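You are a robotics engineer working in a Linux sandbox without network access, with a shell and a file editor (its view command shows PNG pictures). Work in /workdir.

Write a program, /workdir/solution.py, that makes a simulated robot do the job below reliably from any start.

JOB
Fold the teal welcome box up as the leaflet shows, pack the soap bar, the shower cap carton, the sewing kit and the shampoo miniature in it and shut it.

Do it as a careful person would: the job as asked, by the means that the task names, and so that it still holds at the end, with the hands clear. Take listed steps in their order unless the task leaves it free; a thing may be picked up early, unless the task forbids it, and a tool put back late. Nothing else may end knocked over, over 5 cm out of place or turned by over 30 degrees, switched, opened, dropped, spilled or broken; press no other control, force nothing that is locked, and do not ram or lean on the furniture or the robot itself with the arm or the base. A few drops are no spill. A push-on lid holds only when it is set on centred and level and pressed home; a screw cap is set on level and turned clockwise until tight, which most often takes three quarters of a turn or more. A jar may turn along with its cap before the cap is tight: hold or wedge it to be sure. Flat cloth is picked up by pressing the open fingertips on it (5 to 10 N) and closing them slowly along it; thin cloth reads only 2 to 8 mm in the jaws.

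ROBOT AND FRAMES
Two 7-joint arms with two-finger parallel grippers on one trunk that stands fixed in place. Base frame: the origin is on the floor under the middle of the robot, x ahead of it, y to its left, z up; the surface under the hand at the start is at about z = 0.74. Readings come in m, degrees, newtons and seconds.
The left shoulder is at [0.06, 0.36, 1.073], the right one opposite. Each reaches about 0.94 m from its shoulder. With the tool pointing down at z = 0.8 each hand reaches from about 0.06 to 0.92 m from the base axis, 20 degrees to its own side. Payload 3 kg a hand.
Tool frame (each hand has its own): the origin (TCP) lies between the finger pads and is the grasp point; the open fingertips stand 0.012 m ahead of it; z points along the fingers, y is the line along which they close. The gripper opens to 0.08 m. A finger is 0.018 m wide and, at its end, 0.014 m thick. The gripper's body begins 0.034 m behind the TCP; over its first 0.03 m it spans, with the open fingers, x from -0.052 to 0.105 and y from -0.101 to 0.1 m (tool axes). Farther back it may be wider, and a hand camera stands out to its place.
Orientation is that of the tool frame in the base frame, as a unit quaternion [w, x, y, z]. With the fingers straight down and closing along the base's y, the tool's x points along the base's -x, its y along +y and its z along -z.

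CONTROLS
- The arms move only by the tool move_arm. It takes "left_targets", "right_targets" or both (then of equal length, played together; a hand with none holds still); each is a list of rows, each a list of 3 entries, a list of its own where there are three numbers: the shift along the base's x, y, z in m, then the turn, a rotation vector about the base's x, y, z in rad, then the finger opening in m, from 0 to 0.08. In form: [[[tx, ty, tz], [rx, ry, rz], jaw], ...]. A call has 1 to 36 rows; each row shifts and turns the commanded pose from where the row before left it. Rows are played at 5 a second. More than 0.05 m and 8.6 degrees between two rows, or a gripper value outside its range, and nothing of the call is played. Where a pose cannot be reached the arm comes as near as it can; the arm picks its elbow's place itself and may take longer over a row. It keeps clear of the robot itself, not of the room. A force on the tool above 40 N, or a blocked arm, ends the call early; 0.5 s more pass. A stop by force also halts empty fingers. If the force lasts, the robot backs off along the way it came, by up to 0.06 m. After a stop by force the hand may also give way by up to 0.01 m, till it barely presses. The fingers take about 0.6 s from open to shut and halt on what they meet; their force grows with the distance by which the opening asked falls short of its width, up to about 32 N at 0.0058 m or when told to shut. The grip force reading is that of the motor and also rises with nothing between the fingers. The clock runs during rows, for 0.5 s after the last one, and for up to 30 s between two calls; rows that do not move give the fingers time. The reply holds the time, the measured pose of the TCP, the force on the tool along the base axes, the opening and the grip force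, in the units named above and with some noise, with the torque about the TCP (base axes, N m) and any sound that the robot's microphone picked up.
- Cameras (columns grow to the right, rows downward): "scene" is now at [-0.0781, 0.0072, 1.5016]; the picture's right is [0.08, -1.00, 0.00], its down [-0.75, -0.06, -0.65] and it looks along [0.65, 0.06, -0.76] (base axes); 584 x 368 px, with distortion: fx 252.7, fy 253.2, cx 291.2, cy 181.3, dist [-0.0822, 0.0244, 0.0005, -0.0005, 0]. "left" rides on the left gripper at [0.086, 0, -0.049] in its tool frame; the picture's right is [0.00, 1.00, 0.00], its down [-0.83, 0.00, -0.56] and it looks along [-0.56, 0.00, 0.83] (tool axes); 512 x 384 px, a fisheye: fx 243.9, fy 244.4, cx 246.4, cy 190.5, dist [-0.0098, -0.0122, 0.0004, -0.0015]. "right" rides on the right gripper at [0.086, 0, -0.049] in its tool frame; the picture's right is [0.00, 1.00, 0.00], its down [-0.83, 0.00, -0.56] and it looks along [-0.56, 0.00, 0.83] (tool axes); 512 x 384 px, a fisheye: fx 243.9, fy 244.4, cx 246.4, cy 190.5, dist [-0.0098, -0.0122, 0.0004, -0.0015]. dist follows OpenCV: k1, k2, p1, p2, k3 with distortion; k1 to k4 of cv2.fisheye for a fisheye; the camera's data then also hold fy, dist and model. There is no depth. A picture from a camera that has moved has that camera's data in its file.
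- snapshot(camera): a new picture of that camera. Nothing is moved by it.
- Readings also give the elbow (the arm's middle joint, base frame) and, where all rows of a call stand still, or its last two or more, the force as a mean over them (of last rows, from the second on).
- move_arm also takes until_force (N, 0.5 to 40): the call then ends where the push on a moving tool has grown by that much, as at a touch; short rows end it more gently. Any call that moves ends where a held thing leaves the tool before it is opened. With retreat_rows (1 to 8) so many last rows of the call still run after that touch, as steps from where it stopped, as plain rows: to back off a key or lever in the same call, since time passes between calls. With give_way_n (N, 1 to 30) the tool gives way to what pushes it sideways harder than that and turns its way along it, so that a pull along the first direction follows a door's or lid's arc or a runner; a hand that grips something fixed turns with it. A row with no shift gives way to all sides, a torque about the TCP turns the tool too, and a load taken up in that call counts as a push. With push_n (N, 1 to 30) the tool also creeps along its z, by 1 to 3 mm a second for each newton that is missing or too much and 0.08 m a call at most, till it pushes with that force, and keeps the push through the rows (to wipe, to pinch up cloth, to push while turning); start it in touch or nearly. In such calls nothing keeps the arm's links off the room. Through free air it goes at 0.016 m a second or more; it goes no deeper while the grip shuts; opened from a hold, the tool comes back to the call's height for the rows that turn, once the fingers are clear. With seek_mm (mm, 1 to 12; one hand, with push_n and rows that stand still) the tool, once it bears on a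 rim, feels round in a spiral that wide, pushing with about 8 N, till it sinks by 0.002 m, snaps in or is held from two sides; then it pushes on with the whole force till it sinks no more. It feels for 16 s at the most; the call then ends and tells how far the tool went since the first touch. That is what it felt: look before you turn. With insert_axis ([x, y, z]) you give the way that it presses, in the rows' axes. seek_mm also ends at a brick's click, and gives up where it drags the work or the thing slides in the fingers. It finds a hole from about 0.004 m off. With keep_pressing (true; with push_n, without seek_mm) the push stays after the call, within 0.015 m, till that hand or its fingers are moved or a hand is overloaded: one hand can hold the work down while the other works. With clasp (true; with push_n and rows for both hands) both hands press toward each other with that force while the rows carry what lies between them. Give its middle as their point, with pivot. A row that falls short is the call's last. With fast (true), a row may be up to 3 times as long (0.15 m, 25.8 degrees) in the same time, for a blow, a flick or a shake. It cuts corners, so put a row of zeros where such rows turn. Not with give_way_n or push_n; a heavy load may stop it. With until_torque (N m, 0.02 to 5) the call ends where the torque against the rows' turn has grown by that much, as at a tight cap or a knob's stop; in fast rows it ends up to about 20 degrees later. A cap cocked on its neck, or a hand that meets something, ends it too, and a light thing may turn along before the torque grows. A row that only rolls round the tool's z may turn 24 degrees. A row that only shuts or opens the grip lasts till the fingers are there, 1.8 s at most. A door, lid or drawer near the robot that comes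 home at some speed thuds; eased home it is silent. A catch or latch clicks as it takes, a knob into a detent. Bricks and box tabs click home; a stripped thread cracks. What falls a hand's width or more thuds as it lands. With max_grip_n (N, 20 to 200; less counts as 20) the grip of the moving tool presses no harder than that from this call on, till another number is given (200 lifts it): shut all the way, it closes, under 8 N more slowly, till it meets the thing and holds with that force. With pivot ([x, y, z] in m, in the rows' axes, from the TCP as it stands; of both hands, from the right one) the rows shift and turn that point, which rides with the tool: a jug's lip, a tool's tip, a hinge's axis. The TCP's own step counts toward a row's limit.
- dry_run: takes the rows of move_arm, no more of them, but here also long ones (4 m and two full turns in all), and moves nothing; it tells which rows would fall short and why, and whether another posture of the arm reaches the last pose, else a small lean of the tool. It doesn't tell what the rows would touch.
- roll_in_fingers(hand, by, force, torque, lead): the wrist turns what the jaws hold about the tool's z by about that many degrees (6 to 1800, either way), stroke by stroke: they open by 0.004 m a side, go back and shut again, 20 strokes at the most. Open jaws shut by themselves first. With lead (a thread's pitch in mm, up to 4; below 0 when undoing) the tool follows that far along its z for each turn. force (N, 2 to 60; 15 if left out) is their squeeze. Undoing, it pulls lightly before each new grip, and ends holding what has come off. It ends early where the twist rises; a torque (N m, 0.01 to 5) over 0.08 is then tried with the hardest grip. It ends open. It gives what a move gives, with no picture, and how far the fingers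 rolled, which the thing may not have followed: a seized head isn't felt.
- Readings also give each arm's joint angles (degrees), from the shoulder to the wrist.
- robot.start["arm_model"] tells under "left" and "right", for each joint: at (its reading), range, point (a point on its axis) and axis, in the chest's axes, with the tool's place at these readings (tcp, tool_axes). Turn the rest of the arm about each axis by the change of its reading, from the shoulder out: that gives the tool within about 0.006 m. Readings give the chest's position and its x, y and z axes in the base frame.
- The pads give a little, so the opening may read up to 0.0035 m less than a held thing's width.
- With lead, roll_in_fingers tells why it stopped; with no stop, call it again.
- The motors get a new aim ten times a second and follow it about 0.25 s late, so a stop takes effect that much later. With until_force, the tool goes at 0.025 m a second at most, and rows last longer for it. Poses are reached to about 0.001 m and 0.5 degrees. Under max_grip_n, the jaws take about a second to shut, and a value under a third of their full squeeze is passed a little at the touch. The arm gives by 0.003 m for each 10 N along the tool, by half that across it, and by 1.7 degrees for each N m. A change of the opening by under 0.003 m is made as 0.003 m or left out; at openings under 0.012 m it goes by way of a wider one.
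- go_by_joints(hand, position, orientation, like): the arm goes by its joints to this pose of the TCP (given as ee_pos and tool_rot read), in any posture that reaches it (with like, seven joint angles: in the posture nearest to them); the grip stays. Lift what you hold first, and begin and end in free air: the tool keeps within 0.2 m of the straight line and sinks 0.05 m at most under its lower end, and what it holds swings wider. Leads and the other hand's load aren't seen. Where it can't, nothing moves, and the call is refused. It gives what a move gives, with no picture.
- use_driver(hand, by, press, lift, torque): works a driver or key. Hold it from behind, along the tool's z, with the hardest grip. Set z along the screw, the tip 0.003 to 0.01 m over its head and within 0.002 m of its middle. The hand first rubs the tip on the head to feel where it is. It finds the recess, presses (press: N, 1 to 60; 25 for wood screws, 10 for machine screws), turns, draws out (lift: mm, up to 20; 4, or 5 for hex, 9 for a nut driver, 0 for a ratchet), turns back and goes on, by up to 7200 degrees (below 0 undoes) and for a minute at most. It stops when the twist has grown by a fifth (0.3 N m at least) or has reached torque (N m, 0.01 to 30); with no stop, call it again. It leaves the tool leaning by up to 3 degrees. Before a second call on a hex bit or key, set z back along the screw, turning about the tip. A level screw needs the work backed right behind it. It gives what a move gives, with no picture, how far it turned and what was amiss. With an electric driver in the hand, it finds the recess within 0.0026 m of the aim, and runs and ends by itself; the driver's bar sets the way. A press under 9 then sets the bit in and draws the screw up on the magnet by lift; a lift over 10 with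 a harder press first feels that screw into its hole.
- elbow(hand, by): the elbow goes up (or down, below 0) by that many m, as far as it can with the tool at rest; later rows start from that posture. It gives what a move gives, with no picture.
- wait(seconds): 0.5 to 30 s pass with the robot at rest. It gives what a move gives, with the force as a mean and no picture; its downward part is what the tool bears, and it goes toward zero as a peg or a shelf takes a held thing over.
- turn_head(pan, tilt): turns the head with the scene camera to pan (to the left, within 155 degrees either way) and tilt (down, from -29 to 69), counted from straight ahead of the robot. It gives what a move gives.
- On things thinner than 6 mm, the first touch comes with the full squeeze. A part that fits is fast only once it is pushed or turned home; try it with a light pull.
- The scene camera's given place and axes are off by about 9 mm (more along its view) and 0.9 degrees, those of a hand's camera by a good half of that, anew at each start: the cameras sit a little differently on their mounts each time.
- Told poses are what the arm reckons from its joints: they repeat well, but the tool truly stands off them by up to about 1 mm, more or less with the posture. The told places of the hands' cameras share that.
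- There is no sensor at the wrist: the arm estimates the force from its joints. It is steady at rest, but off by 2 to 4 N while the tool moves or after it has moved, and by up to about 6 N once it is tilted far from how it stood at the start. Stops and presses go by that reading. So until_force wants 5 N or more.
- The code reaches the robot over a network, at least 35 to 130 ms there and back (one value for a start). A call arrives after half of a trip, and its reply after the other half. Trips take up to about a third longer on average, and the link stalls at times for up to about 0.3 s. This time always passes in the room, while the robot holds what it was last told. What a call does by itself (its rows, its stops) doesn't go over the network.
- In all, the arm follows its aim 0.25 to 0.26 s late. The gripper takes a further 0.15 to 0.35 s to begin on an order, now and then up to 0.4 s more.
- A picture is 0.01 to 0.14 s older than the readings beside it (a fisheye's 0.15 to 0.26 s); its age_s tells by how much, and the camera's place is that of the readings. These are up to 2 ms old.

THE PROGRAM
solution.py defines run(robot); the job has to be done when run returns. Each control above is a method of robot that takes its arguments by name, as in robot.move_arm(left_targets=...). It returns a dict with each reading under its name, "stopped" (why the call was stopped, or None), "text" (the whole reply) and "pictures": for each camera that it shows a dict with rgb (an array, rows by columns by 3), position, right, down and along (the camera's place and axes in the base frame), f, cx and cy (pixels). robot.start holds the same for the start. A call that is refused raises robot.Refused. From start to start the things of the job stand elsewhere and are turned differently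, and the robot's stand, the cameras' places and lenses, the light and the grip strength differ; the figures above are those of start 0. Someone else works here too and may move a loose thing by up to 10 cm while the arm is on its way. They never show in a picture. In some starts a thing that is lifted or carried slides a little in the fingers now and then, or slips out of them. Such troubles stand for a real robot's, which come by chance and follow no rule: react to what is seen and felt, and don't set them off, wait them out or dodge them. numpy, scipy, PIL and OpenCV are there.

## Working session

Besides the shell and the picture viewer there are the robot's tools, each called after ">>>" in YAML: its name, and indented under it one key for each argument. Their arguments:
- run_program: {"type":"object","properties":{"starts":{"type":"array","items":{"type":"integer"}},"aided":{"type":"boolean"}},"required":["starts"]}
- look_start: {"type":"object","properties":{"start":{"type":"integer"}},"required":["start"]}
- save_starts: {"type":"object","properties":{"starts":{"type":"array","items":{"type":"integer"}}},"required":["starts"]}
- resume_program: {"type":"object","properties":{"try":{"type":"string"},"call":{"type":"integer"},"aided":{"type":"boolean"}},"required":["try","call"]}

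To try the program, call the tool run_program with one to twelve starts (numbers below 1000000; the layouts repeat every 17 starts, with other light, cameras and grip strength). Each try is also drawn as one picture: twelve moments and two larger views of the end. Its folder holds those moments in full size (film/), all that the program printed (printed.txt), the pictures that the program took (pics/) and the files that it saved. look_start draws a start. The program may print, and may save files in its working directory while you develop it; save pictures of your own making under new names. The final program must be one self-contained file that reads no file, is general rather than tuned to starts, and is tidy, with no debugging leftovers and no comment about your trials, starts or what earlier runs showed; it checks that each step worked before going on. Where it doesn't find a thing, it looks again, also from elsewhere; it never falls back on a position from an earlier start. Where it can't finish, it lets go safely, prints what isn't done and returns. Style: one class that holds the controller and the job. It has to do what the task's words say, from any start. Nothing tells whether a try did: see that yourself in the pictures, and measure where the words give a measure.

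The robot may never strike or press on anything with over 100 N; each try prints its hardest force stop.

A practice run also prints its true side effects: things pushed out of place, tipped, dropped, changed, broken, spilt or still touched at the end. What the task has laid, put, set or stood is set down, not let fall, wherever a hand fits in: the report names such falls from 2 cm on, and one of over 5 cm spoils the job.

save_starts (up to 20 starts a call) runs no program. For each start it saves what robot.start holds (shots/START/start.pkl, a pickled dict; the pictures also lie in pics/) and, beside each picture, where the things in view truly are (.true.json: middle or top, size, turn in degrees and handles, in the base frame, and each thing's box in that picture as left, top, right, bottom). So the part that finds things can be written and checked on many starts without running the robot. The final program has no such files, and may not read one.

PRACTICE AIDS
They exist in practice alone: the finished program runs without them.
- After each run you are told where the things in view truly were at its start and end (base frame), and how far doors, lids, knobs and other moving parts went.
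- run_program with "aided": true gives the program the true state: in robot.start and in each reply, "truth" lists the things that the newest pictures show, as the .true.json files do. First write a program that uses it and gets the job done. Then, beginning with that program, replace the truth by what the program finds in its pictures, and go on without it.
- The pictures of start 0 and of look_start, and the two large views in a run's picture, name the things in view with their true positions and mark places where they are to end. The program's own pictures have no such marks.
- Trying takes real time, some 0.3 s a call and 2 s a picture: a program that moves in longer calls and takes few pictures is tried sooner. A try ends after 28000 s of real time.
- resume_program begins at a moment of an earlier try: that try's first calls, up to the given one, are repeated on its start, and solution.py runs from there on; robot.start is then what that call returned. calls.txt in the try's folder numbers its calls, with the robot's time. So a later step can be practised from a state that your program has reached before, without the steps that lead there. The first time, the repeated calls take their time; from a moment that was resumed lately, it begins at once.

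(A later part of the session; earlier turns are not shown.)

```bash
cd /workdir; sed -n 1,520p solution.py
```

```text
import contextlib
import itertools

import cv2
import numpy as np
from scipy import ndimage
from scipy.spatial.transform import Rotation

HANDS = ('left', 'right')
OTHER = {'left': 'right', 'right': 'left'}
SIGN = {'left': -1, 'right': 1}
TIP = 11.7
FINGER = 14.
HOVER = 130.
SHOULDER = np.array([60., 360])
TEAL, WOOD, TRAY = (-0.62, 0.03), (0.19, -0.26), (0.025, 0)
FLIP = np.diag([1., -1, -1])
WORKPLACE = np.array([540., -190, 200])
MAP_CORNER, MAP_CELLS, CELL = np.array([150., -750]), (190, 280), 5.
GRID = MAP_CORNER + CELL * np.moveaxis(np.indices(MAP_CELLS), 0, -1)
HALF_BLANK = [(0, -148), (45, -148), (90, -146), (125, -109), (136, -89), (138, -30), (138, 30), (136, 103), (125, 141), (125, 188),
              (75, 240), (25, 240)]
# Length, width, colour, and the place in the box with the direction in which the thing is pushed there.
ITEMS = {'soap bar': (54, 37, (0.06, -0.11), (64, 1, 0)),
         'shower cap carton': (60, 36, (-0.19, 0.16), (-64, 1, 180)),
         'sewing kit': (56, 36, (0.28, 0.06), (0, -19, -90)),
         'shampoo miniature': (53, 31, (-0.22, -0.22), (0, 21, -90))}
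ITEM_HEIGHT = 17


def rot(axis, deg):
    return Rotation.from_euler(axis, deg, degrees=True).as_matrix()


def sin(a):
    return np.sin(np.radians(a))


def cos(a):
    return np.cos(np.radians(a))


def ray(a):
    return np.array([cos(a), sin(a)])


def unit(v):
    return np.array(v) / np.linalg.norm(v)


def wrap(a):
    return (a + 180) % 360 - 180


def mirrored(points):
    return list(points) + [(-x, y) for x, y in points[::-1]]


def placed(points, poses):
    """Box-frame points in the table plane, for each of a stack of box poses."""
    x, y = np.transpose(points)
    X, Y, a = np.moveaxis(np.asarray(poses, float), -1, 0)[..., None]
    return np.stack([X + x * cos(a) - y * sin(a), Y + x * sin(a) + y * cos(a)], -1)


def project(pic, points):
    x, y, z = np.moveaxis((points - pic['origin']) @ pic['axes'], -1, 0)
    k = pic['dist']
    if pic['model'] == 'fisheye':
        r = np.hypot(x, y) + 1e-9
        t = np.minimum(np.arctan2(r, z), 1.6)
        scale = t * np.polyval([*k[3::-1], 1], t * t) / r
        u, v = x * scale, y * scale
    else:
        a, b = x / np.maximum(z, 1), y / np.maximum(z, 1)
        r2 = a * a + b * b
        scale = np.polyval([k[4], k[1], k[0], 1], np.minimum(r2, 2.5))
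        u = a * scale + 2 * k[2] * a * b + k[3] * (r2 + 2 * a * a)
        v = b * scale + 2 * k[3] * a * b + k[2] * (r2 + 2 * b * b)
    return np.stack([pic['f'] * u + pic['cx'], pic['fy'] * v + pic['cy']], -1)


def sample(image, pixels):
    return cv2.remap(image, pixels.astype(np.float32), None, cv2.INTER_LINEAR)


def mounted(pic, error):
    """The picture with its camera shifted and turned by the error of its mount."""
    turn = Rotation.from_rotvec(error[3:], degrees=True).as_matrix()
    return dict(pic, origin=pic['origin'] + pic['axes'] @ error[:3], axes=pic['axes'] @ turn)


def filled(shape, outlines):
    mask = np.zeros(shape, np.uint8)
    for outline in outlines:
        cv2.fillPoly(mask, [np.int32(outline * 16)], 1, shift=4)
    return mask


def coverage(weights, outlines):
    """The sum of a picture's weights within the outlines."""
    mask = filled(weights.shape, outlines)
    return cv2.mean(weights, mask)[0] * cv2.countNonZero(mask)


@contextlib.contextmanager
def reported(name):
    """Prints a trouble with the named thing and goes on."""
    try:
        yield
    except RuntimeError as trouble:
        print('The %s: %s.' % (name, trouble))


def climb(score, x, steps, rounds=4):
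    """A pattern search for the highest score, whose steps are halved each round."""
    best = score(x)
    for scale in 0.5 ** np.arange(rounds):
        before = None
        while best != before:
            before = best
            for step in np.r_[steps, np.negative(steps)] * scale:
                while (value := score(x + step)) > best:
                    x, best = x + step, value
    return x, best


def cut_out():
    """For each panel of the blank: its parent, a point of its crease, the direction away from that, and its outline."""
    tab = [(71, -145.7), (71, -148.5), (36, -148.5), (36, -145.7)]
    panels = {'base': (None, (0, 0), 0, mirrored([(96.5, -59.2), (96.5, 59.1)])),
              'front wall': ('base', (0, -59.2), -90, mirrored([(97.5, -59.2), (97.5, -100.2)])),
              'wall top': ('front wall', (0, -100.2), -90, mirrored([(93, -100.2), (93, -107.1)])),
              'inner wall': ('wall top', (0, -107.1), -90, mirrored([(93, -107.1), (90.4, -145.7), *tab])),
              'back wall': ('base', (0, 59.1), 90, mirrored([(96.5, 59.1), (96.5, 100)])),
              'lid': ('back wall', (0, 100), 90, mirrored([(93, 100), (93, 208.4)])),
              'lid flap': ('lid', (0, 208.4), 90, mirrored([(87, 208.4), (75, 240.8)]))}
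    wing = [(92.5, 107.3), (100, 109.3), (105, 112.8), (111.5, 119.6), (118, 129.6), (124.7, 142), (124.7, 188.8), (92.5, 201.8)]
    for side, s in SIGN.items():
        for name, parent, crease, az, outline in (
                (' side', 'base', (96.5, 0), 90 - 90 * s, [(96.5, -56), (137.7, -56), (137.7, 56), (96.5, 56)]),
                (' front ear', side + ' side', (0, -56), -90, [(100.3, -56), (100.3, -109), (125.5, -109), (135.5, -89), (135.5, -56)]),
                (' back ear', side + ' side', (0, 56), 90, [(100.3, 56), (100.3, 103.6), (125.5, 103.6), (135, 83.6), (135, 56)]),
                (' lid wing', 'lid', (92.5, 165), 90 - 90 * s, wing)):
            panels[side + name] = parent, np.multiply(crease, (s, 1)), az, np.multiply(outline, (s, 1))
    return panels


def scans(names):
    """Groups of panels whose angles are sought together, each with the angles to try. An overbent side has its ears bent back."""
    pairs = list(itertools.product(range(0, 97, 6), repeat=2))
    if 'inner wall' in names:
        return [(names, [(a, b, c) for a, b in pairs for c in ((20, 40, 60) if b > 45 else (0,))] + [(90, 76, 104)])]
    if 'front wall' in names or 'back wall' in names:
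        return [(names, pairs)]
    return [([name, name.replace('side', 'front ear'), name.replace('side', 'back ear')],
             [(a, ear, ear) for a in range(0, 101, 3) for ear in (0, -12, -24, -36) if a > 70 or not ear]) if name.endswith('side')
            else ([name], np.arange(-48 * ('ear' in name), 113, 3)[:, None]) for name in names]


PANELS = cut_out()
NAMES = list(PANELS)


class Job:
    """Lengths are in mm, angles in degrees. The box frame has x along the walls' length and y toward the lid."""

    def __init__(self, robot):
        self.robot = robot
        self.last = robot.start
        self.table = 740.4
        self.p, self.R = {}, {}
        self.jaw = {h: float(np.clip(self.width(h), 0, 80)) for h in HANDS}
        self.sync()
        self.box, self.front_spin, self.clicks = None, 90, 0
        self.angle = dict.fromkeys(NAMES, 0.)
        self.seen, self.maps, self.white, self.mount = {}, {}, {}, {}
        self.trace_blank()

    # ---- readings

    def pos(self, h):
        return np.array(self.last[h + '_ee_pos']) * 1000

    def ori(self, h):
        w, x, y, z = self.last[h + '_tool_rot']
        return Rotation.from_quat([x, y, z, w]).as_matrix()

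    def force(self, h):
        return np.array(self.last[h + '_ft_force'])

    def width(self, h):
        return self.last[h + '_grip_width'] * 1000

    def squeeze(self, h):
        return self.last[h + '_grasp_force']

    def sync(self):
        for h in HANDS:
            self.p[h], self.R[h] = self.pos(h), self.ori(h)

    # ---- motion

    def play(self, tracks, step=30., turn=8., **options):
        """Plays {hand: [(position, rotation, jaw), ...]}, where None keeps a value, and tells whether it got to the end."""
        rows = {h: [] for h in tracks}
        now = {h: (self.p[h], self.R[h], self.jaw[h]) for h in tracks}
        for i in range(max(map(len, tracks.values()))):
            legs, n = {}, 1
            for h, track in tracks.items():
                goal = track[min(i, len(track) - 1)]
                goal = tuple(a if a is not None else b for a, b in zip(goal, now[h]))
                d = goal[0] - now[h][0]
                w = Rotation.from_matrix(goal[1] @ now[h][1].T).as_rotvec()
                legs[h], now[h] = (d, w, goal[2]), goal
                n = max(n, int(np.ceil(max(np.linalg.norm(d) / step, np.degrees(np.linalg.norm(w)) / turn) - 1e-6)))
            for h, (d, w, jaw) in legs.items():
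                rows[h] += [[(d / n / 1000).tolist(), (w / n).tolist(), float(jaw) / 1000]] * n
        for i in range(0, len(next(iter(rows.values()))), 36):
            self.last = self.robot.move_arm(**{h + '_targets': r[i:i + 36] for h, r in rows.items()}, **options)
            self.note()
            self.clicks += self.last['text'].count('click')
            done = not self.last['stopped'] and 'out of reach' not in self.last['text']
            if not done:
                break
        for h in tracks:
            self.p[h], self.R[h], self.jaw[h] = now[h]
        if not done:
            self.sync()
        return done

    def follow(self, h, track, **options):
        if not self.play({h: track}, **options) or np.linalg.norm(self.pos(h) - self.p[h]) > 20:
            raise RuntimeError('the %s hand was stopped' % h)

    def shift(self, h, d, **options):
        return self.play({h: [(self.p[h] + np.array(d, float), None, None)]}, **options)

    def grip(self, h, jaw, **options):
        self.play({h: [(None, None, jaw)]}, **options)

    def wait(self, seconds):
        self.last = self.robot.wait(seconds=seconds)

    def arm(self, h, q):
        """Tool positions, rotations and Jacobians (m, rad) for a stack of postures."""
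        model, start = self.robot.start['arm_model'][h], self.robot.start
        R, t = np.tile(np.eye(3), (len(q), 1, 1)), np.tile(start['chest position'], (len(q), 1))
        axes, points = [], []
        for i in range(7):
            axes.append(R @ unit(model['axis'][i]))
            points.append(R @ model['point'][i] + t)
            turn = Rotation.from_rotvec(axes[i] * np.radians(q[:, i:i + 1] - model['at'][i])).as_matrix()
            R, t = turn @ R, np.einsum('nij,nj->ni', turn, t - points[i]) + points[i]
        p = R @ model['tcp'] + t
        J = np.stack([np.c_[np.cross(a, p - o), 0.3 * a] for a, o in zip(axes, points)], 2)
        return p, R @ np.transpose(model['tool_axes']), J

    def solve(self, h, q, p, R, rounds, free=np.ones(7)):
        for _ in range(rounds):
            at, M, J = self.arm(h, q)
            J = J * free
            miss = np.c_[p / 1000 - at, 0.3 * Rotation.from_matrix(R @ M.transpose(0, 2, 1)).as_rotvec()]
            step = np.einsum('nij,ni->nj', J, np.linalg.solve(J @ J.transpose(0, 2, 1) + 2e-4 * np.eye(6), miss[..., None])[..., 0])
            q = q + np.degrees(step) / np.maximum(1, 3 * np.abs(step).max(1, keepdims=True))
        return q, np.linalg.norm(miss, axis=1) * 1000

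    def posture(self, h, poses):
        """The joint angles at the first pose from which the arm follows all poses with the most room, and that room."""
        side = -SIGN[h]
        low, high = np.transpose(self.robot.start['arm_model'][h]['range'])
        p, R = poses[0][:2]
        bearing = np.degrees(np.arctan2(p[1] - side * SHOULDER[1], p[0] - SHOULDER[0]))
        out = np.arange(-20., 61, 10)
        roll = wrap(side * (np.degrees(np.arctan2(R[1, 0], R[0, 0])) - bearing) - 135) - 45
        q = np.array([[-side * bearing - o, 35, o, 120, o, 40, roll] for o in out])
        q, _ = self.solve(h, q, p, R, 14, np.arange(7) > 0)
        q[:, 6] = wrap(q[:, 6] + 45) - 45
        first, room = q, np.full(len(q), 30.)
        for goal, M in (pose[:2] for pose in poses):
            w = Rotation.from_matrix(M @ R.T).as_rotvec()
            n = int(max(np.linalg.norm(goal - p) / 60, np.linalg.norm(w) / 0.3)) + 1
            for k in np.arange(1, n + 1) / n:
                q, miss = self.solve(h, q, p + (goal - p) * k, Rotation.from_rotvec(w * k).as_matrix() @ R, 4)
                room = np.min([room, (q - low).min(1), (high - q).min(1), 20 + 0.4 * q[:, 5], 130 - abs(q[:, 4]), q[:, 3] - 25, 30 - 10 * miss], 0)
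            p, R = goal, M
        best = np.argmax(room - 0.1 * abs(out - 10))
        return first[best], room[best]

    def above(self, pose):
        return np.r_[pose[0][:2], max(pose[0][2], self.table + HOVER)], pose[1]

    def room(self, h, poses):
        return self.posture(h, [self.above(poses[0]), *poses])[1]

    def hover(self, h, *poses):
        """Up and across to above the first pose, in a posture that suits all of them."""
        (above, R), jaw = self.above(poses[0]), poses[0][2]
        joints, room = self.posture(h, [(above, R), *poses])
        self.shift(h, [0, 0, max(0, self.table + HOVER - self.p[h][2])], max_grip_n=200)
        x, y, z, w = Rotation.from_matrix(R).as_quat()
        try:
            self.last = self.robot.go_by_joints(hand=h, position=(above / 1000).tolist(), orientation=[w, x, y, z], like=joints.tolist())
        except self.robot.Refused as why:
            raise RuntimeError(why)
        self.note()
        self.posed(h, joints, room)
        self.p[h], self.R[h] = above, R
        if self.last['stopped']:
            self.sync()
            raise RuntimeError('the %s hand was stopped on its way' % h)
        if jaw is not None and abs(jaw - self.jaw[h]) > 1:
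            self.grip(h, jaw)

    def travel(self, h, *poses):
        self.hover(h, *poses)
        self.follow(h, poses[:1], step=20)

    def park(self, h):
        home = np.array([450., -SIGN[h] * 510, self.table + 240])
        if np.linalg.norm(self.pos(h) - home) > 10:
            self.hover(h, (home, rot('z', -SIGN[h] * 100) @ FLIP, 80))

    # ---- box frame

    def world(self, x, y, z):
        return np.r_[self.box[:2], self.table] + rot('z', self.box[2]) @ np.array([x, y, z], float)

    def local(self, p):
        return rot('z', self.box[2]).T @ (p - np.r_[self.box[:2], self.table])

    def at(self, xyz, az, lean=0., spin=0., inward=0., jaw=None):
        """Fingers down with the hand's top leaning toward az, where spin 0 has the camera. The point of the fingertips' plane that lies
        `inward` of the tool's axis, away from az, comes to xyz."""
        leaning = rot('z', self.box[2] + az) @ rot('y', lean)
        return self.world(*xyz) - leaning @ [-inward, 0, -TIP], leaning @ rot('z', spin) @ FLIP, jaw

    # ---- seeing

    def trace_blank(self):
        """Points along all panels' outlines with their outward normals, and a raster of which panel lies where."""
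        self.raster = np.full((600, 600), -1, np.int32)
        rows = []
        for k, (_, _, _, outline) in enumerate(PANELS.values()):
            outline = np.array(outline, float)
            cv2.fillPoly(self.raster, [np.int32((outline[:, ::-1] + 300) * 16)], k, shift=4)
            way = np.sign(cv2.contourArea(np.float32(outline), True))
            for a, b in zip(outline, np.roll(outline, -1, 0)):
                n = int(np.ceil(np.linalg.norm(b - a) / 5))
                rows += [(*(a + (b - a) * (i + 0.5) / n), 0, *(way * unit(b - a)[::-1] * [1, -1]), 0, k) for i in range(n)]
        self.rim, self.normal, owner = np.hsplit(np.array(rows), [3, 6])
        self.owner = np.int32(owner[:, 0])
        neighbour = self.panel_at(self.rim + 2 * self.normal)
        self.cut, self.crease = neighbour < 0, np.maximum(neighbour, self.owner)
        self.rim += 1.2 * self.normal * ~self.cut[:, None]

    def panel_at(self, points):
        cells = np.int32(np.clip(points[..., :2] + 300.5, 0, 599))
        return self.raster[cells[..., 0], cells[..., 1]]

    def frames(self, x):
        """Each panel's rotation and shift from the flat blank to the base frame; x holds the box's pose and then the panels' angles."""
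        turns = Rotation.from_rotvec([np.r_[ray(az - 90), 0] * a for (_, _, az, _), a in zip(PANELS.values(), x[3:])], degrees=True).as_matrix()
        R, t = {None: rot('z', x[2])}, {None: np.r_[x[:2], self.table + 1.5]}
        for (name, (parent, crease, _, _)), turn in zip(PANELS.items(), turns):
            R[name] = R[parent] @ turn
            t[name] = t[parent] + (R[parent] - R[name])[:, :2] @ crease
        return np.array([R[name] for name in NAMES]), np.array([t[name] for name in NAMES])

    def edges(self, x, pic):
        """The rim points where the picture should turn from teal to something else: their panels, their places on these, their
        pixels and the direction of that turn."""
        R, t = self.frames(x)
        eye = np.einsum('kij,ki->kj', R, pic['origin'] - t)
        sight = eye[self.owner] - self.rim
        open_cut = self.cut & ((sight * self.normal).sum(1) > 0.25 * np.linalg.norm(sight, axis=1))
        near, far = np.flatnonzero(self.cut | (x[3 + self.crease] > 45) & (sight[:, 2] < 0)), np.flatnonzero(open_cut)
        k = np.r_[near, far]
        face = np.sign(np.r_[sight[near, 2:], -sight[far, 2:]]) * [0, 0, 1.5]
        owner, spots = self.owner[k], self.rim[k] + face + 0.5 * open_cut[k, None] * self.normal[k]
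        points, along, outward = (np.einsum('nij,nj->ni', R[owner], v) + t[owner] for v in (
            spots, spots + np.cross(self.normal[k], [0, 0, 1]), spots + np.where(open_cut[k, None], -face, self.normal[k])))
        ends = np.einsum('kij,nki->nkj', R, points[:, None] - t) - eye
        reach = -eye[:, 2] / ends[..., 2]
        hit = self.panel_at(eye + reach[..., None] * ends) == np.arange(len(NAMES))
        hidden = (hit & (reach > 0) & (reach < 0.985) & (owner[:, None] != np.arange(len(NAMES)))).any(1)
        pixels = project(pic, points)
        across = (project(pic, along) - pixels)[:, ::-1] * [1, -1]
        across *= np.sign((across * (project(pic, outward) - pixels)).sum(1, keepdims=True))
        keep = ~hidden & (np.linalg.norm(across, axis=1) > 0.2) & (sample(pic['valid'], pixels[None])[0] > 0.99)
        return owner[keep], spots[keep], pixels[keep], across[keep]

    def contrast(self, image, pixels, across, offsets):
        """How much the image falls off across the edges, at these offsets from them."""
        across = across / np.linalg.norm(across, axis=1, keepdims=True)
        points = pixels[:, None] + across[:, None] * np.array(offsets)[:, None]
        return sum(side * sample(image, points + (across[:, ::-1] * [k, -k] - 1.2 * side * across)[:, None])
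                   for side in (1, -1) for k in (-2, 0, 2)) / 3

    def silhouette(self, x, pic):
        R, t = self.frames(x)
        points = np.einsum('nij,nj->ni', R[self.owner], self.rim) + t[self.owner]
        return np.split(project(pic, points), np.flatnonzero(np.diff(self.owner)) + 1)

    def overlap(self, x, pics):
        return sum(coverage(pic['teal'], self.silhouette(x, pic)) for pic in pics)

    def likeness(self, x, pics):
        total = self.overlap(x, pics)
        for pic in pics:
            _, _, pixels, across = self.edges(x, pic)
            if len(pixels):
                total += 3 * np.clip(self.contrast(pic['teal'], pixels, across, [-1.5, 0, 1.5]).max(1), 0, 0.8) @ np.linalg.norm(across, axis=1)
        return total

    def adjust(self, h, x, pics, spread):
        """Least squares on the edges for the box's pose, the panels' angles and the camera's mount; also counts the edge points found."""
        x = prior = np.r_[x, self.mount.get(h, np.zeros(6))]
        known = np.diag(1. / np.square([*spread, *([0.4] * 3 + [0.08] * 3 if h in self.mount else [4, 4, 9] + [0.6] * 3)]))
        for span in (8, 6, 5, 4, 3, 3, 2.5, 2.5):
            offsets = np.arange(-span, span + 0.1, 0.25)
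            A, b, found = known.copy(), known @ (prior - x), []
            nudged = [x, *(x + 0.01 * np.eye(len(x)))]
            frames = [self.frames(y) for y in nudged]
            for pic in pics:
                owner, spots, pixels, across = self.edges(x, mounted(pic, x[-6:]))
                if not len(pixels):
                    continue
                contrast, fine = (self.contrast(pic[kind], pixels, across, offsets) for kind in ('teal', 'dye'))
                best = np.argmax(contrast * np.exp(-0.5 * (offsets / span) ** 2), 1)
                near = abs(offsets - offsets[best, None]) < 2.1
                peak = np.maximum(fine - 0.6 * (fine * near).max(1, keepdims=True), 1e-6) * near
                miss = peak @ offsets / peak.sum(1)
                strength = np.clip(contrast[np.arange(len(best)), best] - 0.35, 0, 0.6) / 0.6
                weight = strength / (1 + (3 * miss / span) ** 2) / 2.5
                moved = np.array([project(mounted(pic, y[-6:]), np.einsum('nij,nj->ni', R[owner], spots) + t[owner])
                                  for y, (R, t) in zip(nudged, frames)])
                J = np.einsum('kni,ni->nk', moved[1:] - moved[0], across / np.linalg.norm(across, axis=1, keepdims=True)) / 0.01
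                A, b = A + J.T * weight @ J, b + J.T * weight @ miss
                found.append((strength > 0.3) & (abs(miss) < 1.5))
                self.debug(pic, owner, spots, pixels, across, miss, strength)
            x = x + np.linalg.solve(A, b)
        return x[:-6], x[-6:], sum(f.sum() for f in found)

    def debug(self, *a):
        pass

    def misfit(self, x, pic):
        """How many pixels well within the box's silhouette, or next to it, have the wrong colour: their shares of the silhouette."""
        mask = filled(pic['teal'].shape, self.silhouette(x, pic))
        depth = ndimage.distance_transform_edt(mask) - ndimage.distance_transform_edt(1 - mask)
        inner, outer = (depth > 2) & (depth < 10) & (pic['valid'] > 0), (depth < -2) & (depth > -10) & (pic['valid'] > 0)
        return [(pic['teal'][ring] * sign > 0).sum() / (ring.sum() + 1) for ring, sign in ((inner, -1), (outer, 1))]

    def search(self, pics):
        """The pose of the box that suits the pictures best, wherever it lies on the table."""
        teal = sum(sample(pic['teal'], project(pic, np.dstack([GRID, np.full(MAP_CELLS, self.table)]))) for pic in pics) > 0
        labels, _ = ndimage.label(ndimage.binary_opening(teal, iterations=4))
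        sizes = np.bincount(labels.ravel())[1:] * CELL ** 2
        starts = [np.r_[GRID[labels == k + 1].mean(0) - 30 * ray(yaw + 90), yaw, list(self.angle.values())]
                  for k in np.flatnonzero(sizes > 12000) for yaw in range(0, 360, 30)]
        if not starts:
            return None
        steps = np.eye(len(starts[0]))[:3] * [[12], [12], [8]]
        return max((climb(lambda x: self.overlap(x, pics), x, steps, 3) for x in starts), key=lambda found: found[1])[0][:3]

    def fit(self, h, pics, pose, names=()):
        """Finds the box near the pose, with the named panels at any angle; tells whether the pictures bear that out."""
        if pose is None:
            return False
        seen = [mounted(pic, self.mount.get(h, np.zeros(6))) for pic in pics]

        def slid(x):
            return climb(lambda x: self.overlap(x, seen), x, np.eye(len(x))[:3] * [[8], [8], [4]])[0]

        def folded(x):
            for group, angles in scans(names):
                trials = np.tile(x, (len(angles), 1))
                trials[:, [3 + NAMES.index(name) for name in group]] = angles
                x = max(trials, key=lambda x: self.likeness(x, seen))
            return x

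        x = np.r_[pose, list(self.angle.values())]
        x = folded(slid(max(folded(slid(x)), folded(x), key=lambda x: self.likeness(slid(x), seen))))
        spread = [20, 20, 10] + [15 if name in names else 0.01 if name in ('base', 'wall top', 'inner wall') else 2.5 if abs(a) > 3 else 0.3
                                 for name, a in self.angle.items()]
        x, mount, found = self.adjust(h, x, pics, spread)
        misfit = np.mean([self.misfit(x, mounted(pic, mount)) for pic in pics], 0)
        self.found = found, misfit
        if found < 30 * len(pics) or misfit[0] > 0.5 or misfit[1] > 0.3:
            return False
        self.box, self.angle = x[:3], dict(zip(NAMES, x[3:]))
        self.mount.setdefault(h, mount)
        return True

    def picture(self, camera):
        return self.develop(camera, self.robot.snapshot(camera=camera)['pictures'][camera])

    def develop(self, camera, pic):
        """Adds the camera's frame, the colours as logarithms of red and blue over green with white at zero, and how teal each pixel is."""
        rgb = np.float32(pic['rgb'])
        colour = np.log((rgb[..., ::2] + 8) / (rgb[..., 1:2] + 8))
        card = (colour[..., 0] < -0.3) & (abs(colour[..., 1]) < 0.2) & (rgb[..., 1] > 70)
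        if card.sum() > self.white.get(camera, (0, 300))[1]:
            self.white[camera] = np.median(colour[card], 0) - np.float32(TEAL), card.sum()
        colour -= self.white.get(camera, (0, 0))[0]
        valid = np.float32(ndimage.minimum_filter(ndimage.maximum_filter(rgb.max(2), 5), 15, mode='constant') > 16)
        return dict(pic, origin=np.array(pic['position']) * 1000, axes=np.transpose([pic['right'], pic['down'], pic['along']]),
                    colour=colour, valid=valid, teal=np.clip((-colour[..., 0] - 0.12) / 0.3, -1, 1),
                    dye=(rgb[..., 1] + 8) * (1 - np.exp(colour[..., 0] - WOOD[0])))

    def view(self, h, xy, bearing, away, height=160):
        """A picture of xy, with the camera at about this bearing and distance from it, or as nearly so as there is room."""
        choices = itertools.product((0, 25, -25, 50, -50, 180, 155, -155, 130, -130), (0, 22, -22, 44, -44), (0, -60, 60, 120))
        for turn, twist, more in sorted(choices, key=lambda c: 50 * abs(sin(c[0])) + abs(c[0]) / 9 + 0.6 * abs(c[1]) + 0.35 * abs(c[2])):
            spot = xy + (away + more) * ray(bearing + turn) - 86 * ray(bearing + turn + twist)
            pose = np.r_[spot, self.table + height], rot('z', bearing + turn + twist) @ FLIP, 80
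            if (np.linalg.norm(spot - self.pos(OTHER[h])[:2]) > 250 and self.clearance('tall', spot) > 125 and self.clearance('edge', spot) > -90
                    and self.room(h, [pose]) > 8):
                with contextlib.suppress(RuntimeError):
```

```bash
cd /workdir; sed -n 520,900p solution.py
```

```text
                with contextlib.suppress(RuntimeError):
                    self.hover(h, pose)
                    return self.picture(h)
        raise RuntimeError('the %s camera could not be brought over the work' % h)

    def locate(self, h, *names):
        """Measures the box's pose and the named panels' angles, from across their crease and from along it. A camera's first look
        has more views, which tell how it sits on its mount."""
        for turn in (0, 45, -45):
            creases = [PANELS[name][1:3] for name in names or ['back wall']]
            xy, bearing = self.world(*np.mean([crease for crease, _ in creases], 0), 0)[:2], self.box[2] + creases[0][1] + turn
            views = [(0, 170, 160), (90, 110, 160)] if h in self.mount else [(0, 170, 160), (120, 110, 230), (240, 130, 170)]
            pics = [self.view(h, xy, bearing + more, away, height + 60 * ('lid' in names)) for more, away, height in views]
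            if self.fit(h, pics, self.box, names) or self.fit(h, pics, self.search(pics), names):
                return
        raise RuntimeError('the box was not recognised')

    def spot(self, h, pic, name, near):
        """A thing's place, its turn and the height of its underside, or None if the picture does not show it near that point."""
        length, width, own, _ = ITEMS[name]
        pic = mounted(pic, self.mount[h])
        colour = cv2.blur(pic['colour'], (3, 3))
        nearest = np.min([np.linalg.norm(colour - other, axis=2) for other in (TEAL, WOOD, TRAY, *(item[2] for item in ITEMS.values()))], 0)
        mask = (np.linalg.norm(colour - own, axis=2) <= np.minimum(nearest, 0.22)) & (pic['rgb'].max(2) > 45)
        labels = ndimage.label(ndimage.binary_opening(mask, np.ones((3, 3))), np.ones((3, 3)))[0]
        cells = project(pic, np.dstack([GRID, np.full(MAP_CELLS, self.table + ITEM_HEIGHT)]))
        corners = np.array([(x, y) for x in (-0.5, 0, 0.5) for y in (-0.5, 0, 0.5)]) * [length, width]

        def match(x):
            points = [np.c_[placed(corners, x[:3]), np.full(len(corners), self.table + x[3] + z)] for z in (0, ITEM_HEIGHT)]
            outline = cv2.convexHull(np.float32(project(pic, np.vstack(points))))
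            shared = cv2.intersectConvexConvex(outline, hull)[0]
            return shared / (cv2.contourArea(outline) + cv2.contourArea(hull) - shared) * (-3 < x[3] < 45)

        found, best = None, 0.62
        for k in 1 + np.flatnonzero(np.bincount(labels.ravel())[1:] > 60):
            hull = cv2.convexHull(np.float32(np.argwhere(labels == k)[:, ::-1]))
            blob = filled(mask.shape, [hull])
            inside = sample(blob, cells) > 0
            if not (0.5 < inside.sum() * CELL ** 2 / (length * width) < 4 and np.linalg.norm(GRID[inside].mean(0) - near) < 200
                    and self.maps['edge'][inside].min() > -25 and self.maps['tall'][inside].mean() > 0):
                continue
            rim = ndimage.binary_dilation(blob, iterations=5) & ~ndimage.binary_dilation(blob, iterations=2)
            if np.percentile(np.linalg.norm(colour[rim] - np.median(colour[labels == k], 0), axis=1), 30) < 0.07:
                continue
            x = max((np.r_[GRID[inside].mean(0), yaw, 3.5] for yaw in range(0, 180, 15)), key=match)
            sight = pic['origin'] - [*x[:2], self.table + 12]
            steps = np.r_[np.diag([4, 4, 8, 0])[:3], [np.r_[6 * sight[:2] / sight[2], 0, 6]]]
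            x, share = climb(match, x, steps, 5)
            if x[3] < 12:
                x, share = climb(match, x + steps[3] * (3.5 - x[3]) / 6, steps[:3] / 2)
            if share > best:
                found, best = x, share
        self.found = best
        return found

    def seek(self, name):
        """Looks for a thing where it was last, then on the tray, in the box and all over the table; also gives the things around it."""
        tray = GRID.reshape(-1, 2)[np.argmin(np.where(self.maps['tall'] > 0, self.maps['things'], 0))]
        table = GRID[10::40, 20::40][self.maps['edge'][10::40, 20::40] > 0]
        last = self.seen.get(name, tray)
        for k, xy in enumerate([last, last, tray, tray, self.box[:2], *sorted(table, key=lambda xy: np.linalg.norm(xy - last))]):
            h = 'left' if xy[1] > -270 else 'right'
            boxed = np.linalg.norm(xy - self.box[:2]) < 100
            self.park(OTHER[h])
            with contextlib.suppress(RuntimeError):
                pic = self.view(h, xy, 180 + SIGN[h] * 70 * (k % 2), 60 if boxed else 120, 160 - 25 * (k % 2))
                item = self.spot(h, pic, name, xy)
                if boxed and not self.fit(h, [pic], self.box):
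                    self.locate(h)
                if item is not None:
                    others = {other: self.spot(h, pic, other, xy) for other in ITEMS if other != name}
                    others = {other: pose for other, pose in others.items() if pose is not None}
                    self.seen.update({thing: pose[:2] for thing, pose in {name: item, **others}.items()})
                    return item, others
        raise RuntimeError('the %s was not found' % name)

    def chart(self, pic, pose):
        """Maps the distances to the table's edge, to whatever lies on it and to what stands at its rim; pic shows the blank at pose."""
        pixels = project(pic, np.dstack([GRID + pose[:2] - self.box[:2], np.full(MAP_CELLS, self.table)]))
        warmth, light = sample(pic['colour'], pixels) @ [1, -1], sample(pic['rgb'], pixels).sum(2)
        gap = CELL * ndimage.distance_transform_edt(1 - filled(MAP_CELLS, [(placed(mirrored(HALF_BLANK), self.box) - MAP_CORNER)[:, ::-1] / CELL]))
        near = (gap > 15) & (gap < 60)
        wood = ndimage.binary_opening((warmth > 0.62 * np.median(warmth[near])) & (light > 0.5 * np.median(light[near])), iterations=3)
        labels = ndimage.label(wood | (gap < 12))[0]
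        wood &= labels == labels[gap == 0][0]
        table = filled(MAP_CELLS, [cv2.convexHull(np.int32(np.argwhere(wood)[:, ::-1]))])
        things = ndimage.binary_opening((table > 0) & ~wood & (gap > 12), iterations=5)
        labels = ndimage.label(things)[0]
        rim = ndimage.binary_dilation(table == 0, iterations=3, border_value=1) & (GRID[..., 0] > pose[0])
        for name, free in (('edge', ndimage.binary_erosion(table, iterations=4)), ('things', ~things),
                           ('tall', ~(things & np.isin(labels, labels[rim])))):
            self.maps[name] = CELL * (ndimage.distance_transform_edt(free) - ndimage.distance_transform_edt(~free))

    def clearance(self, name, points):
        cells = np.clip(np.int32((points - MAP_CORNER) / CELL + 0.5), 0, np.subtract(MAP_CELLS, 1))
        return self.maps[name][cells[..., 0], cells[..., 1]]

    def crowding(self, name, points, poses, margin):
        """How far the worst of the box-frame points falls short of the margin in a map, for each of the box poses."""
        return np.maximum(0, margin - self.clearance(name, placed(points, poses)).min(-1))

    # ---- handling card

    def hold(self, h, xy, az, lean=30, jaw=70, force=26, z=3):
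        """Presses the card on the table with the fingertips' outer edges."""
        self.travel(h, self.at((*xy, z + 9), az, lean, 0, -8.7, jaw))
        self.play({h: [self.at((*xy, z - 4), az, lean, 0, -8.7)]}, step=2)
        for _ in range(6):
            miss = self.force(h) - [0, 0, force]
            if np.linalg.norm(miss) < 4:
                break
            self.shift(h, np.clip(miss * [0.25, 0.25, 0.33], -5, 5), step=2)

    def release(self, h, height=80):
        self.play({h: [(self.pos(h) + [0, 0, 2], None, None)]}, step=6)
        self.shift(h, [0, 0, height])

    def fold_panel(self, h, hinge, az, length, start, angle, push):
        """One finger pins the card behind the crease while the other's pad takes the panel from start to angle."""
        out = np.r_[ray(az), 0]
        flat = not start
        crease = heel = min(64, (76 if flat else 89 if start < 40 else 82) - length * cos(start))
        overlap = 1.7 if flat else min(length * sin(start) - 2, 11)
        jaw = heel + length - FINGER if flat else 80
        level, bias = 0, np.array([0., 0, -7])
        self.trace = []

        def brush(r, z):
            return self.at(np.r_[hinge, z + FINGER * sin(4)] + out * r, az, 4, spin, -jaw / 2, jaw)

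        def pose(lean, width, load=1.):
            p, R, _ = self.at(np.r_[hinge, 3 + level] - out * heel, az, lean, spin, width / 2 + FINGER)
            return p + load * bias, R, jaw

        def edge(a, slack=0.):
            """The lean and the opening that hold the panel at a."""
            r, z = crease + length * cos(a) + 1.5 * sin(a), length * sin(a) - (0 if flat else 1.5 + 1.5 * cos(a))
            lean = np.degrees(np.arctan2(z, r) - np.arcsin(overlap / np.hypot(r, z)))
            way = max(a, 90 + lean)
            r, z = r - overlap * cos(way), z - overlap * sin(way)
            return -np.degrees(np.arctan2(z, r)), min(np.hypot(r, z) - FINGER + slack, 80)

        def free(a, slack=0., load=1.):
            lean, width = edge(a, slack)
            return pose(lean, width, load)[:2] + (width,)

        def move(track, gain=0.2):
            self.follow(h, track, step=2, turn=1.5, max_grip_n=20)
            miss = self.force(h) - rot('z', self.box[2]) @ (push * out + [0, 0, 21 if flat else 18])
            bias[:] += np.clip(gain * miss * [0.6, 0.6, 1], -3, 3)

        def dwell(lean, width, load=1.):
            return [pose(lean + d, width, load) for d in (0.1, -0.1, 0.1, 0)]

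        rooms = {}
        for spin in (90, -90):
            rooms[spin] = self.room(h, [pose(edge(a)[0], edge(a)[1]) for a in (start, min(angle, 110))]) - cos(self.box[2] + az + spin)
        spin = max(rooms, key=rooms.get)
        if flat:
            self.travel(h, brush(length + 7, 4), pose(*edge(angle)))
            self.play({h: [brush(length + 7, -2.5)]}, step=2)
            level = self.pos(h)[2] - brush(0, 0)[0][2]
            self.play({h: [brush(length + 7, level + 1), brush(length + 1, level + 0.7), brush(length - 3, level + 0.7)]}, step=2)
            if push < 5:
                self.box[:2] = self.world(*(-3 * out))[:2]
            lean = 1.8
            move([pose(2.5, jaw, 0), pose(lean, jaw)], 0.35)
        else:
            lean = edge(start)[0]
            self.travel(h, pose(lean, jaw, -1), pose(*edge(min(angle, 110))))
            move([pose(lean, jaw)], 0.35)
        if start < 40:
            for _ in range(6):
                move([pose(lean, self.width(h) - 1)], 0.35)
                jaw -= 3.01
                move(dwell(lean, self.width(h) - 1))
                if self.squeeze(h) > (6 if flat else 2):
                    break
            crease += self.width(h) - edge(start)[1] - (0 if flat else 1)
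            top = min(angle, 40)
            angles = start + (top - start) * np.linspace(0, 1, round((top - start) / 4.4) + 1) ** 0.8
            for a0, a in zip(angles, angles[1:]):
                track = []
                if self.squeeze(h) - 2.5 * (edge(a0)[1] - edge(a)[1]) < (5 if flat else 1):
                    jaw -= 3.01
                    track = dwell(*edge(a0))[:3]
                move(track + [pose(*edge(a))])
                self.trace.append('%.0f' % self.squeeze(h))
                if flat and self.squeeze(h) < 1.5:
                    raise RuntimeError('the edge slipped off the pad')
        if flat:
            self.wait(6)
            lean, jaw = edge(angle)[0], self.width(h)
            track = []
            for load in (0.8, 0.5):
                jaw = min(jaw + 3.01, 80)
                track += dwell(lean, jaw, load)
            self.play({h: track + [pose(lean, jaw, -0.5)]}, step=3)
        else:
            for part in np.array_split(np.linspace(max(start, 40), angle, 5 + int(angle - max(start, 40)) // 3)[1:], 4):
                move([free(a) for a in part])
            self.wait(10)
            rest = 0.55 * angle
            back = [free(a) for a in np.linspace(angle, rest, 12)[1:]]
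            self.play({h: back + [free(rest, 4, 0.9), free(rest, 8, 0.7), free(rest, 8, 0.5), free(rest, 8, 0)]}, step=5)

    def set_panel(self, h, name, goal, hinge, az, length, push=8):
        """Works a panel until it stands at the goal by itself; a crease keeps about 0.6 of the angle that it was held at."""
        for tries_left in range(8, -1, -1):
            start = self.angle[name] if length * sin(self.angle[name]) > 3.8 else 0
            if start >= goal - 5:
                return
            if not tries_left:
                raise RuntimeError('the %s does not stay up' % name)
            angle = 38 if not start else min(goal / 0.585, 98 if start < 25 and length > 40 else 176)
            with reported(name):
                self.fold_panel(h, hinge, az, length, start, angle, push)
            self.locate(h, name)

    def workplace(self, s=0):
        """The pose nearest to the handiest one that leaves room for the work, and for raising side s if that is given."""
        shifts = np.moveaxis(np.mgrid[-40:81:5, -70:41:5, 0:1], 0, -1).reshape(-1, 3)
        poses = WORKPLACE + shifts
        table = mirrored([(96, 59), (96, -59), (146, 165), (9, 262), (9, -168)]) + [(160 * s, 0)]
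        low = mirrored(HALF_BLANK + [(20, -180), (160, -80)])
        high = mirrored([(193, 133), (193, 197), (240, 73), (240, -73), (101, 300)])
        stretch = np.maximum(0, np.linalg.norm(poses[:, :2] - SHOULDER, axis=1) - 760) * (not s)
        cost = (self.crowding('edge', table, poses, 12 if s else 0) ** 2 + self.crowding('things', low, poses, 12) ** 2
                + self.crowding('tall', high, poses, 15) ** 2 + 4 * stretch ** 2 + (0.01 if s else 0.15) * (shifts ** 2).sum(1))
        return poses[np.argmin(cost)]

    def route(self, s, goal):
        """Box poses from here to the goal that keep clear: a slide, a turn about the blank's middle, and a slide."""
        here, there = placed([(0, 45)], [self.box, goal])[:, 0]
        turn = wrap(goal[2] - self.box[2])
        t = np.linspace(0, 1, 21)
        routes = []
        for way in (turn, turn - np.copysign(360, turn)):
            yaw = self.box[2] + way * np.interp(t, [0.2, 0.8], [0, 1])
            for via in there + np.moveaxis(np.mgrid[-120:121:30, -150:121:30], 0, -1).reshape(-1, 2):
                middle = np.transpose([np.interp(t, [0, 0.2, 0.8, 1], [a, b, b, c]) for a, b, c in zip(here, via, there)])
                routes.append(np.c_[middle - 45 * ray(yaw + 90).T, yaw])
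        routes = np.array(routes)
        hand = [(197 * s, 32), (197 * s, -32), (96 * s, 115), (96 * s, -115)]
        cost = (self.crowding('things', mirrored(HALF_BLANK), routes, 25) ** 2 + self.crowding('tall', hand, routes, 25) ** 2
                + 0.1 * self.crowding('edge', [(0, 45)], routes, 120) ** 2).sum(1)
        return routes[np.argmin(cost + np.linalg.norm(np.diff(routes, axis=1), axis=2).sum(1))]

    def slide(self, s, goal):
        """Takes the box by its upright side s and slides it to the goal, with a new grip where the wrist's turn runs out."""
        h, az = 'right', 90 - 90 * s

        def track(spin):
            poses = [(np.r_[placed([(96.5 * s, 0)], pose)[0], self.table + 25 + TIP], rot('z', pose[2] + az + spin) @ FLIP, None) for pose in route]
            return [(poses[0][0] - [0, 0, 3], poses[0][1], None)] + poses + [(poses[-1][0] - [0, 0, 3], poses[-1][1], None)]

        for tries_left in range(5, -1, -1):
            if np.linalg.norm(goal[:2] - self.box[:2]) < 12 and abs(wrap(goal[2] - self.box[2])) < 5:
                return
            if not tries_left:
                raise RuntimeError('the box could not be brought to a handy place')
            route = self.route(s, goal)
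            while len(route) > 8 and max(self.room(h, track(spin)) for spin in (90, -90)) < 4:
                route = route[:-3]
            poses = max(track(90), track(-90), key=lambda poses: self.room(h, poses))
            self.travel(h, poses[0][:2] + (36,), *poses)
            self.grip(h, 0, max_grip_n=20)
            if 1.2 < self.width(h) < 5 and self.play({h: poses}, step=15, turn=5):
                self.box = route[-1]
            self.grip(h, 36)
            self.locate(h, 'left side' if s < 0 else 'right side')

    def fold_ear(self, h, s, t, angle):
        """Sweeps an ear round its crease with the shut fingers; s and t are the signs of its x and y."""
        def pose(a, z):
            face = np.clip(a + 25, -10, 120)
            az = np.degrees(np.arctan2(t * sin(face), s * cos(face)))
            return self.at((s * (97.5 - 40 * sin(a)), t * (56 + 40 * cos(a)), z), az, np.interp(a, [0, 90], [8, 15]), 0, 0, 0)

        sweep = [pose(a, np.interp(a, [-10, 70, angle], [9, 16, 7])) for a in np.linspace(-65, angle, 26)]
        self.travel(h, *sweep[::5])
        self.follow(h, sweep, step=8)
        self.wait(10)
        self.follow(h, [pose(a, 7) for a in np.linspace(angle, 50, 6)[1:]] + [pose(50, 70)], step=12)

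    def front(self, q, lean, inward, jaw):
        """A pose at the front wall's middle, jaws across it; q is the distance out from its crease and the height."""
        return self.at((0, -59.2 - q[0], q[1]), -90, lean, self.front_spin, inward, jaw)

    def face(self, wall, bend, s, top=None):
        """The point of the inner wall's outer face at s from its crease, for the front wall's angle and the bend beyond it."""
        top = max(bend / 2, bend - 14) if top is None else top
        return [0, 1.5] + 41 * ray(wall) + 6.9 * ray(wall + top) + s * ray(wall + bend) + 1.5 * ray(wall + bend - 90)

    def break_front(self):
        """With the base held down, a leaning pad lifts the kinked front by its edge, so that the lowest crease gives."""
        wall, bend = self.angle['front wall'], self.angle['wall top'] + self.angle['inner wall']
        overlap = min(45.8 * sin(bend) + 41 * sin(wall) - 2.4, 18)

        def lift(more_wall, more_bend, lean, spent, gap):
            a, b = wall + more_wall, bend + more_bend
            return self.front(self.face(a, b, 38.9, bend + more_bend / 2) - (overlap - spent) * ray(max(90 - lean, a + b)) + [gap, 0], lean, -20, 40)

        rise = [lift(*row) for row in ((0, 0, 10, 0, 8), (0, 0, 10, 0, -2), (7, 9, 18, 1, -2), (14, 18, 25, 2, -1.5), (25, 18, 25, 2, -1),
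                                       (40, 18, 25, 0, 0), (58, 18, 25, -4, 0))]
        self.travel('left', *rise[::3])
        for k, pose in enumerate(rise[1:]):
            self.follow('left', [pose], step=4)
            self.log('lift %d' % k, 'left')
        self.wait(6)
        self.follow('left', [lift(40, 14, 25, 0, 0), lift(25, 8, 25, 0, 12)], step=6)

    def raise_front(self):
        """Pushes the front up with the back of a finger, then lays the inner wall over with the fingertips."""
        h = 'left'
        wall, bend = self.angle['front wall'], self.angle['wall top'] + self.angle['inner wall']

        def behind(wall, bend, lean, gap=0):
            return self.front(self.face(wall, bend, 38.9) - 8 * ray(max(90, wall + bend)) + [gap, 0], lean, 20.5, 13)

        rise = [behind(wall, bend, 15, 12), behind(wall + 10, bend + 12, 15), behind(max(wall + 10, 70), bend + 20, 18), behind(88, 50, 20),
                behind(92, 55, 22)]
        self.hover(h, *rise[::2], self.front((-4, 6), -12, 0, 0))
        self.hold('right', (0, 88), 90)
        self.follow(h, rise[:1], step=20)
        self.follow(h, rise, step=5)
        self.log('up', h)
        self.follow(h, [self.front(self.face(91, bend, 33, top) - [0, down], 89 - bend, 20.5, 13)
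                        for top, bend, down in ((42, 68, 1), (50, 78, 3), (58, 88, 5))], step=3)
        self.log('flat', h)
        for row in ((86, 21, 2, 0, 14), (92, 23, 10, 0, 14), (105, 25, 10, 1, 7)):
            self.straddle(*row)

    def catch_front(self):
        """Takes up a front that has sprung open: the outer finger pushes it upright, then the inner one comes down on the inner wall."""
        wall = min(self.angle['front wall'], 60)
        reach = max(self.face(wall, self.angle['wall top'], 0, self.angle['wall top'])[0], 41 * cos(wall) + 2)
        rise = [self.front(q, 30, -40, 80) for q in ((reach + 10, 12), (reach - 10, 12), (12, 18), (1, 27))]
        rise += [self.front((1, 27), lean, -jaw / 2, jaw) for lean, jaw in ((30, 60), (31, 42), (20, 38))]
        self.hover('left', *rise[::3], self.front((-4, 6), -12, 0, 0))
        self.hold('right', (0, 88), 90)
        self.follow('left', rise[:1], step=15)
        self.log('Tbeside', 'left')
        self.follow('left', rise[:4], step=4, turn=2)
        self.log('Tup', 'left')
        self.follow('left', rise[4:], step=2, turn=2)
        self.log('Tcaught', 'left')

    def straddle(self, bend, s, lean, down, clear):
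        """One finger bears on the inner wall at s from its crease while the other stays clear outside the front wall."""
        q = self.face(91, bend, s, 90)
        jaw = (clear - q[0]) / cos(lean)
        self.pinch(q - [0, down], lean, jaw / 2, jaw)
        self.log('pinch %d' % bend, 'left')

    def pinch(self, q, lean, inward, jaw, most=20):
        """A step of the fingers at the front, with time for the jaws to follow. Card that gives under the grip ends a call early."""
        track, blocked = [self.front(q, lean + d, inward, jaw) for d in (0.1, -0.1, 0.1, 0)], 0
        while not self.play({'left': track}, step=3, max_grip_n=most):
            blocked += 1 if 'held thing' in self.last['text'] else 4
            if blocked > 7:
                raise RuntimeError('the fingers were stopped at the front wall')

    def lock_front(self):
        """Pinches the inner wall shut at its foot, then pushes it down until both tabs click into their slots. Leaning outward in the
        pinch lifts tabs that drag on the base."""
        h = 'left'
        self.straddle(135, 31, 4, 1, 3)
        self.straddle(142, 36, 0, 1, 3)
        for jaw, z in ((31, 8), (27.9, 4.5), (24, 4.5), (20, 4.5), (16, 4.5), (12, 4.5), (0, 5)):
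            self.pinch((1.5 - max(jaw, 10), z), 0, max(jaw, 10) / 2, jaw, 200 if jaw < 25 else 20)
            self.log('T%d' % jaw, h)
        for lean in (5, 10, 0, -6, 6, 12, 0):
            if self.width(h) > 13:
                self.pinch((-6, 5.5), lean, 0, 0, 200)
                self.log('Tjam %d' % lean, h)
        for _ in range(3):
            if self.clicks < 2 and self.width(h) < 14:
                self.grip(h, 17)
                self.log('Topen', h)
```

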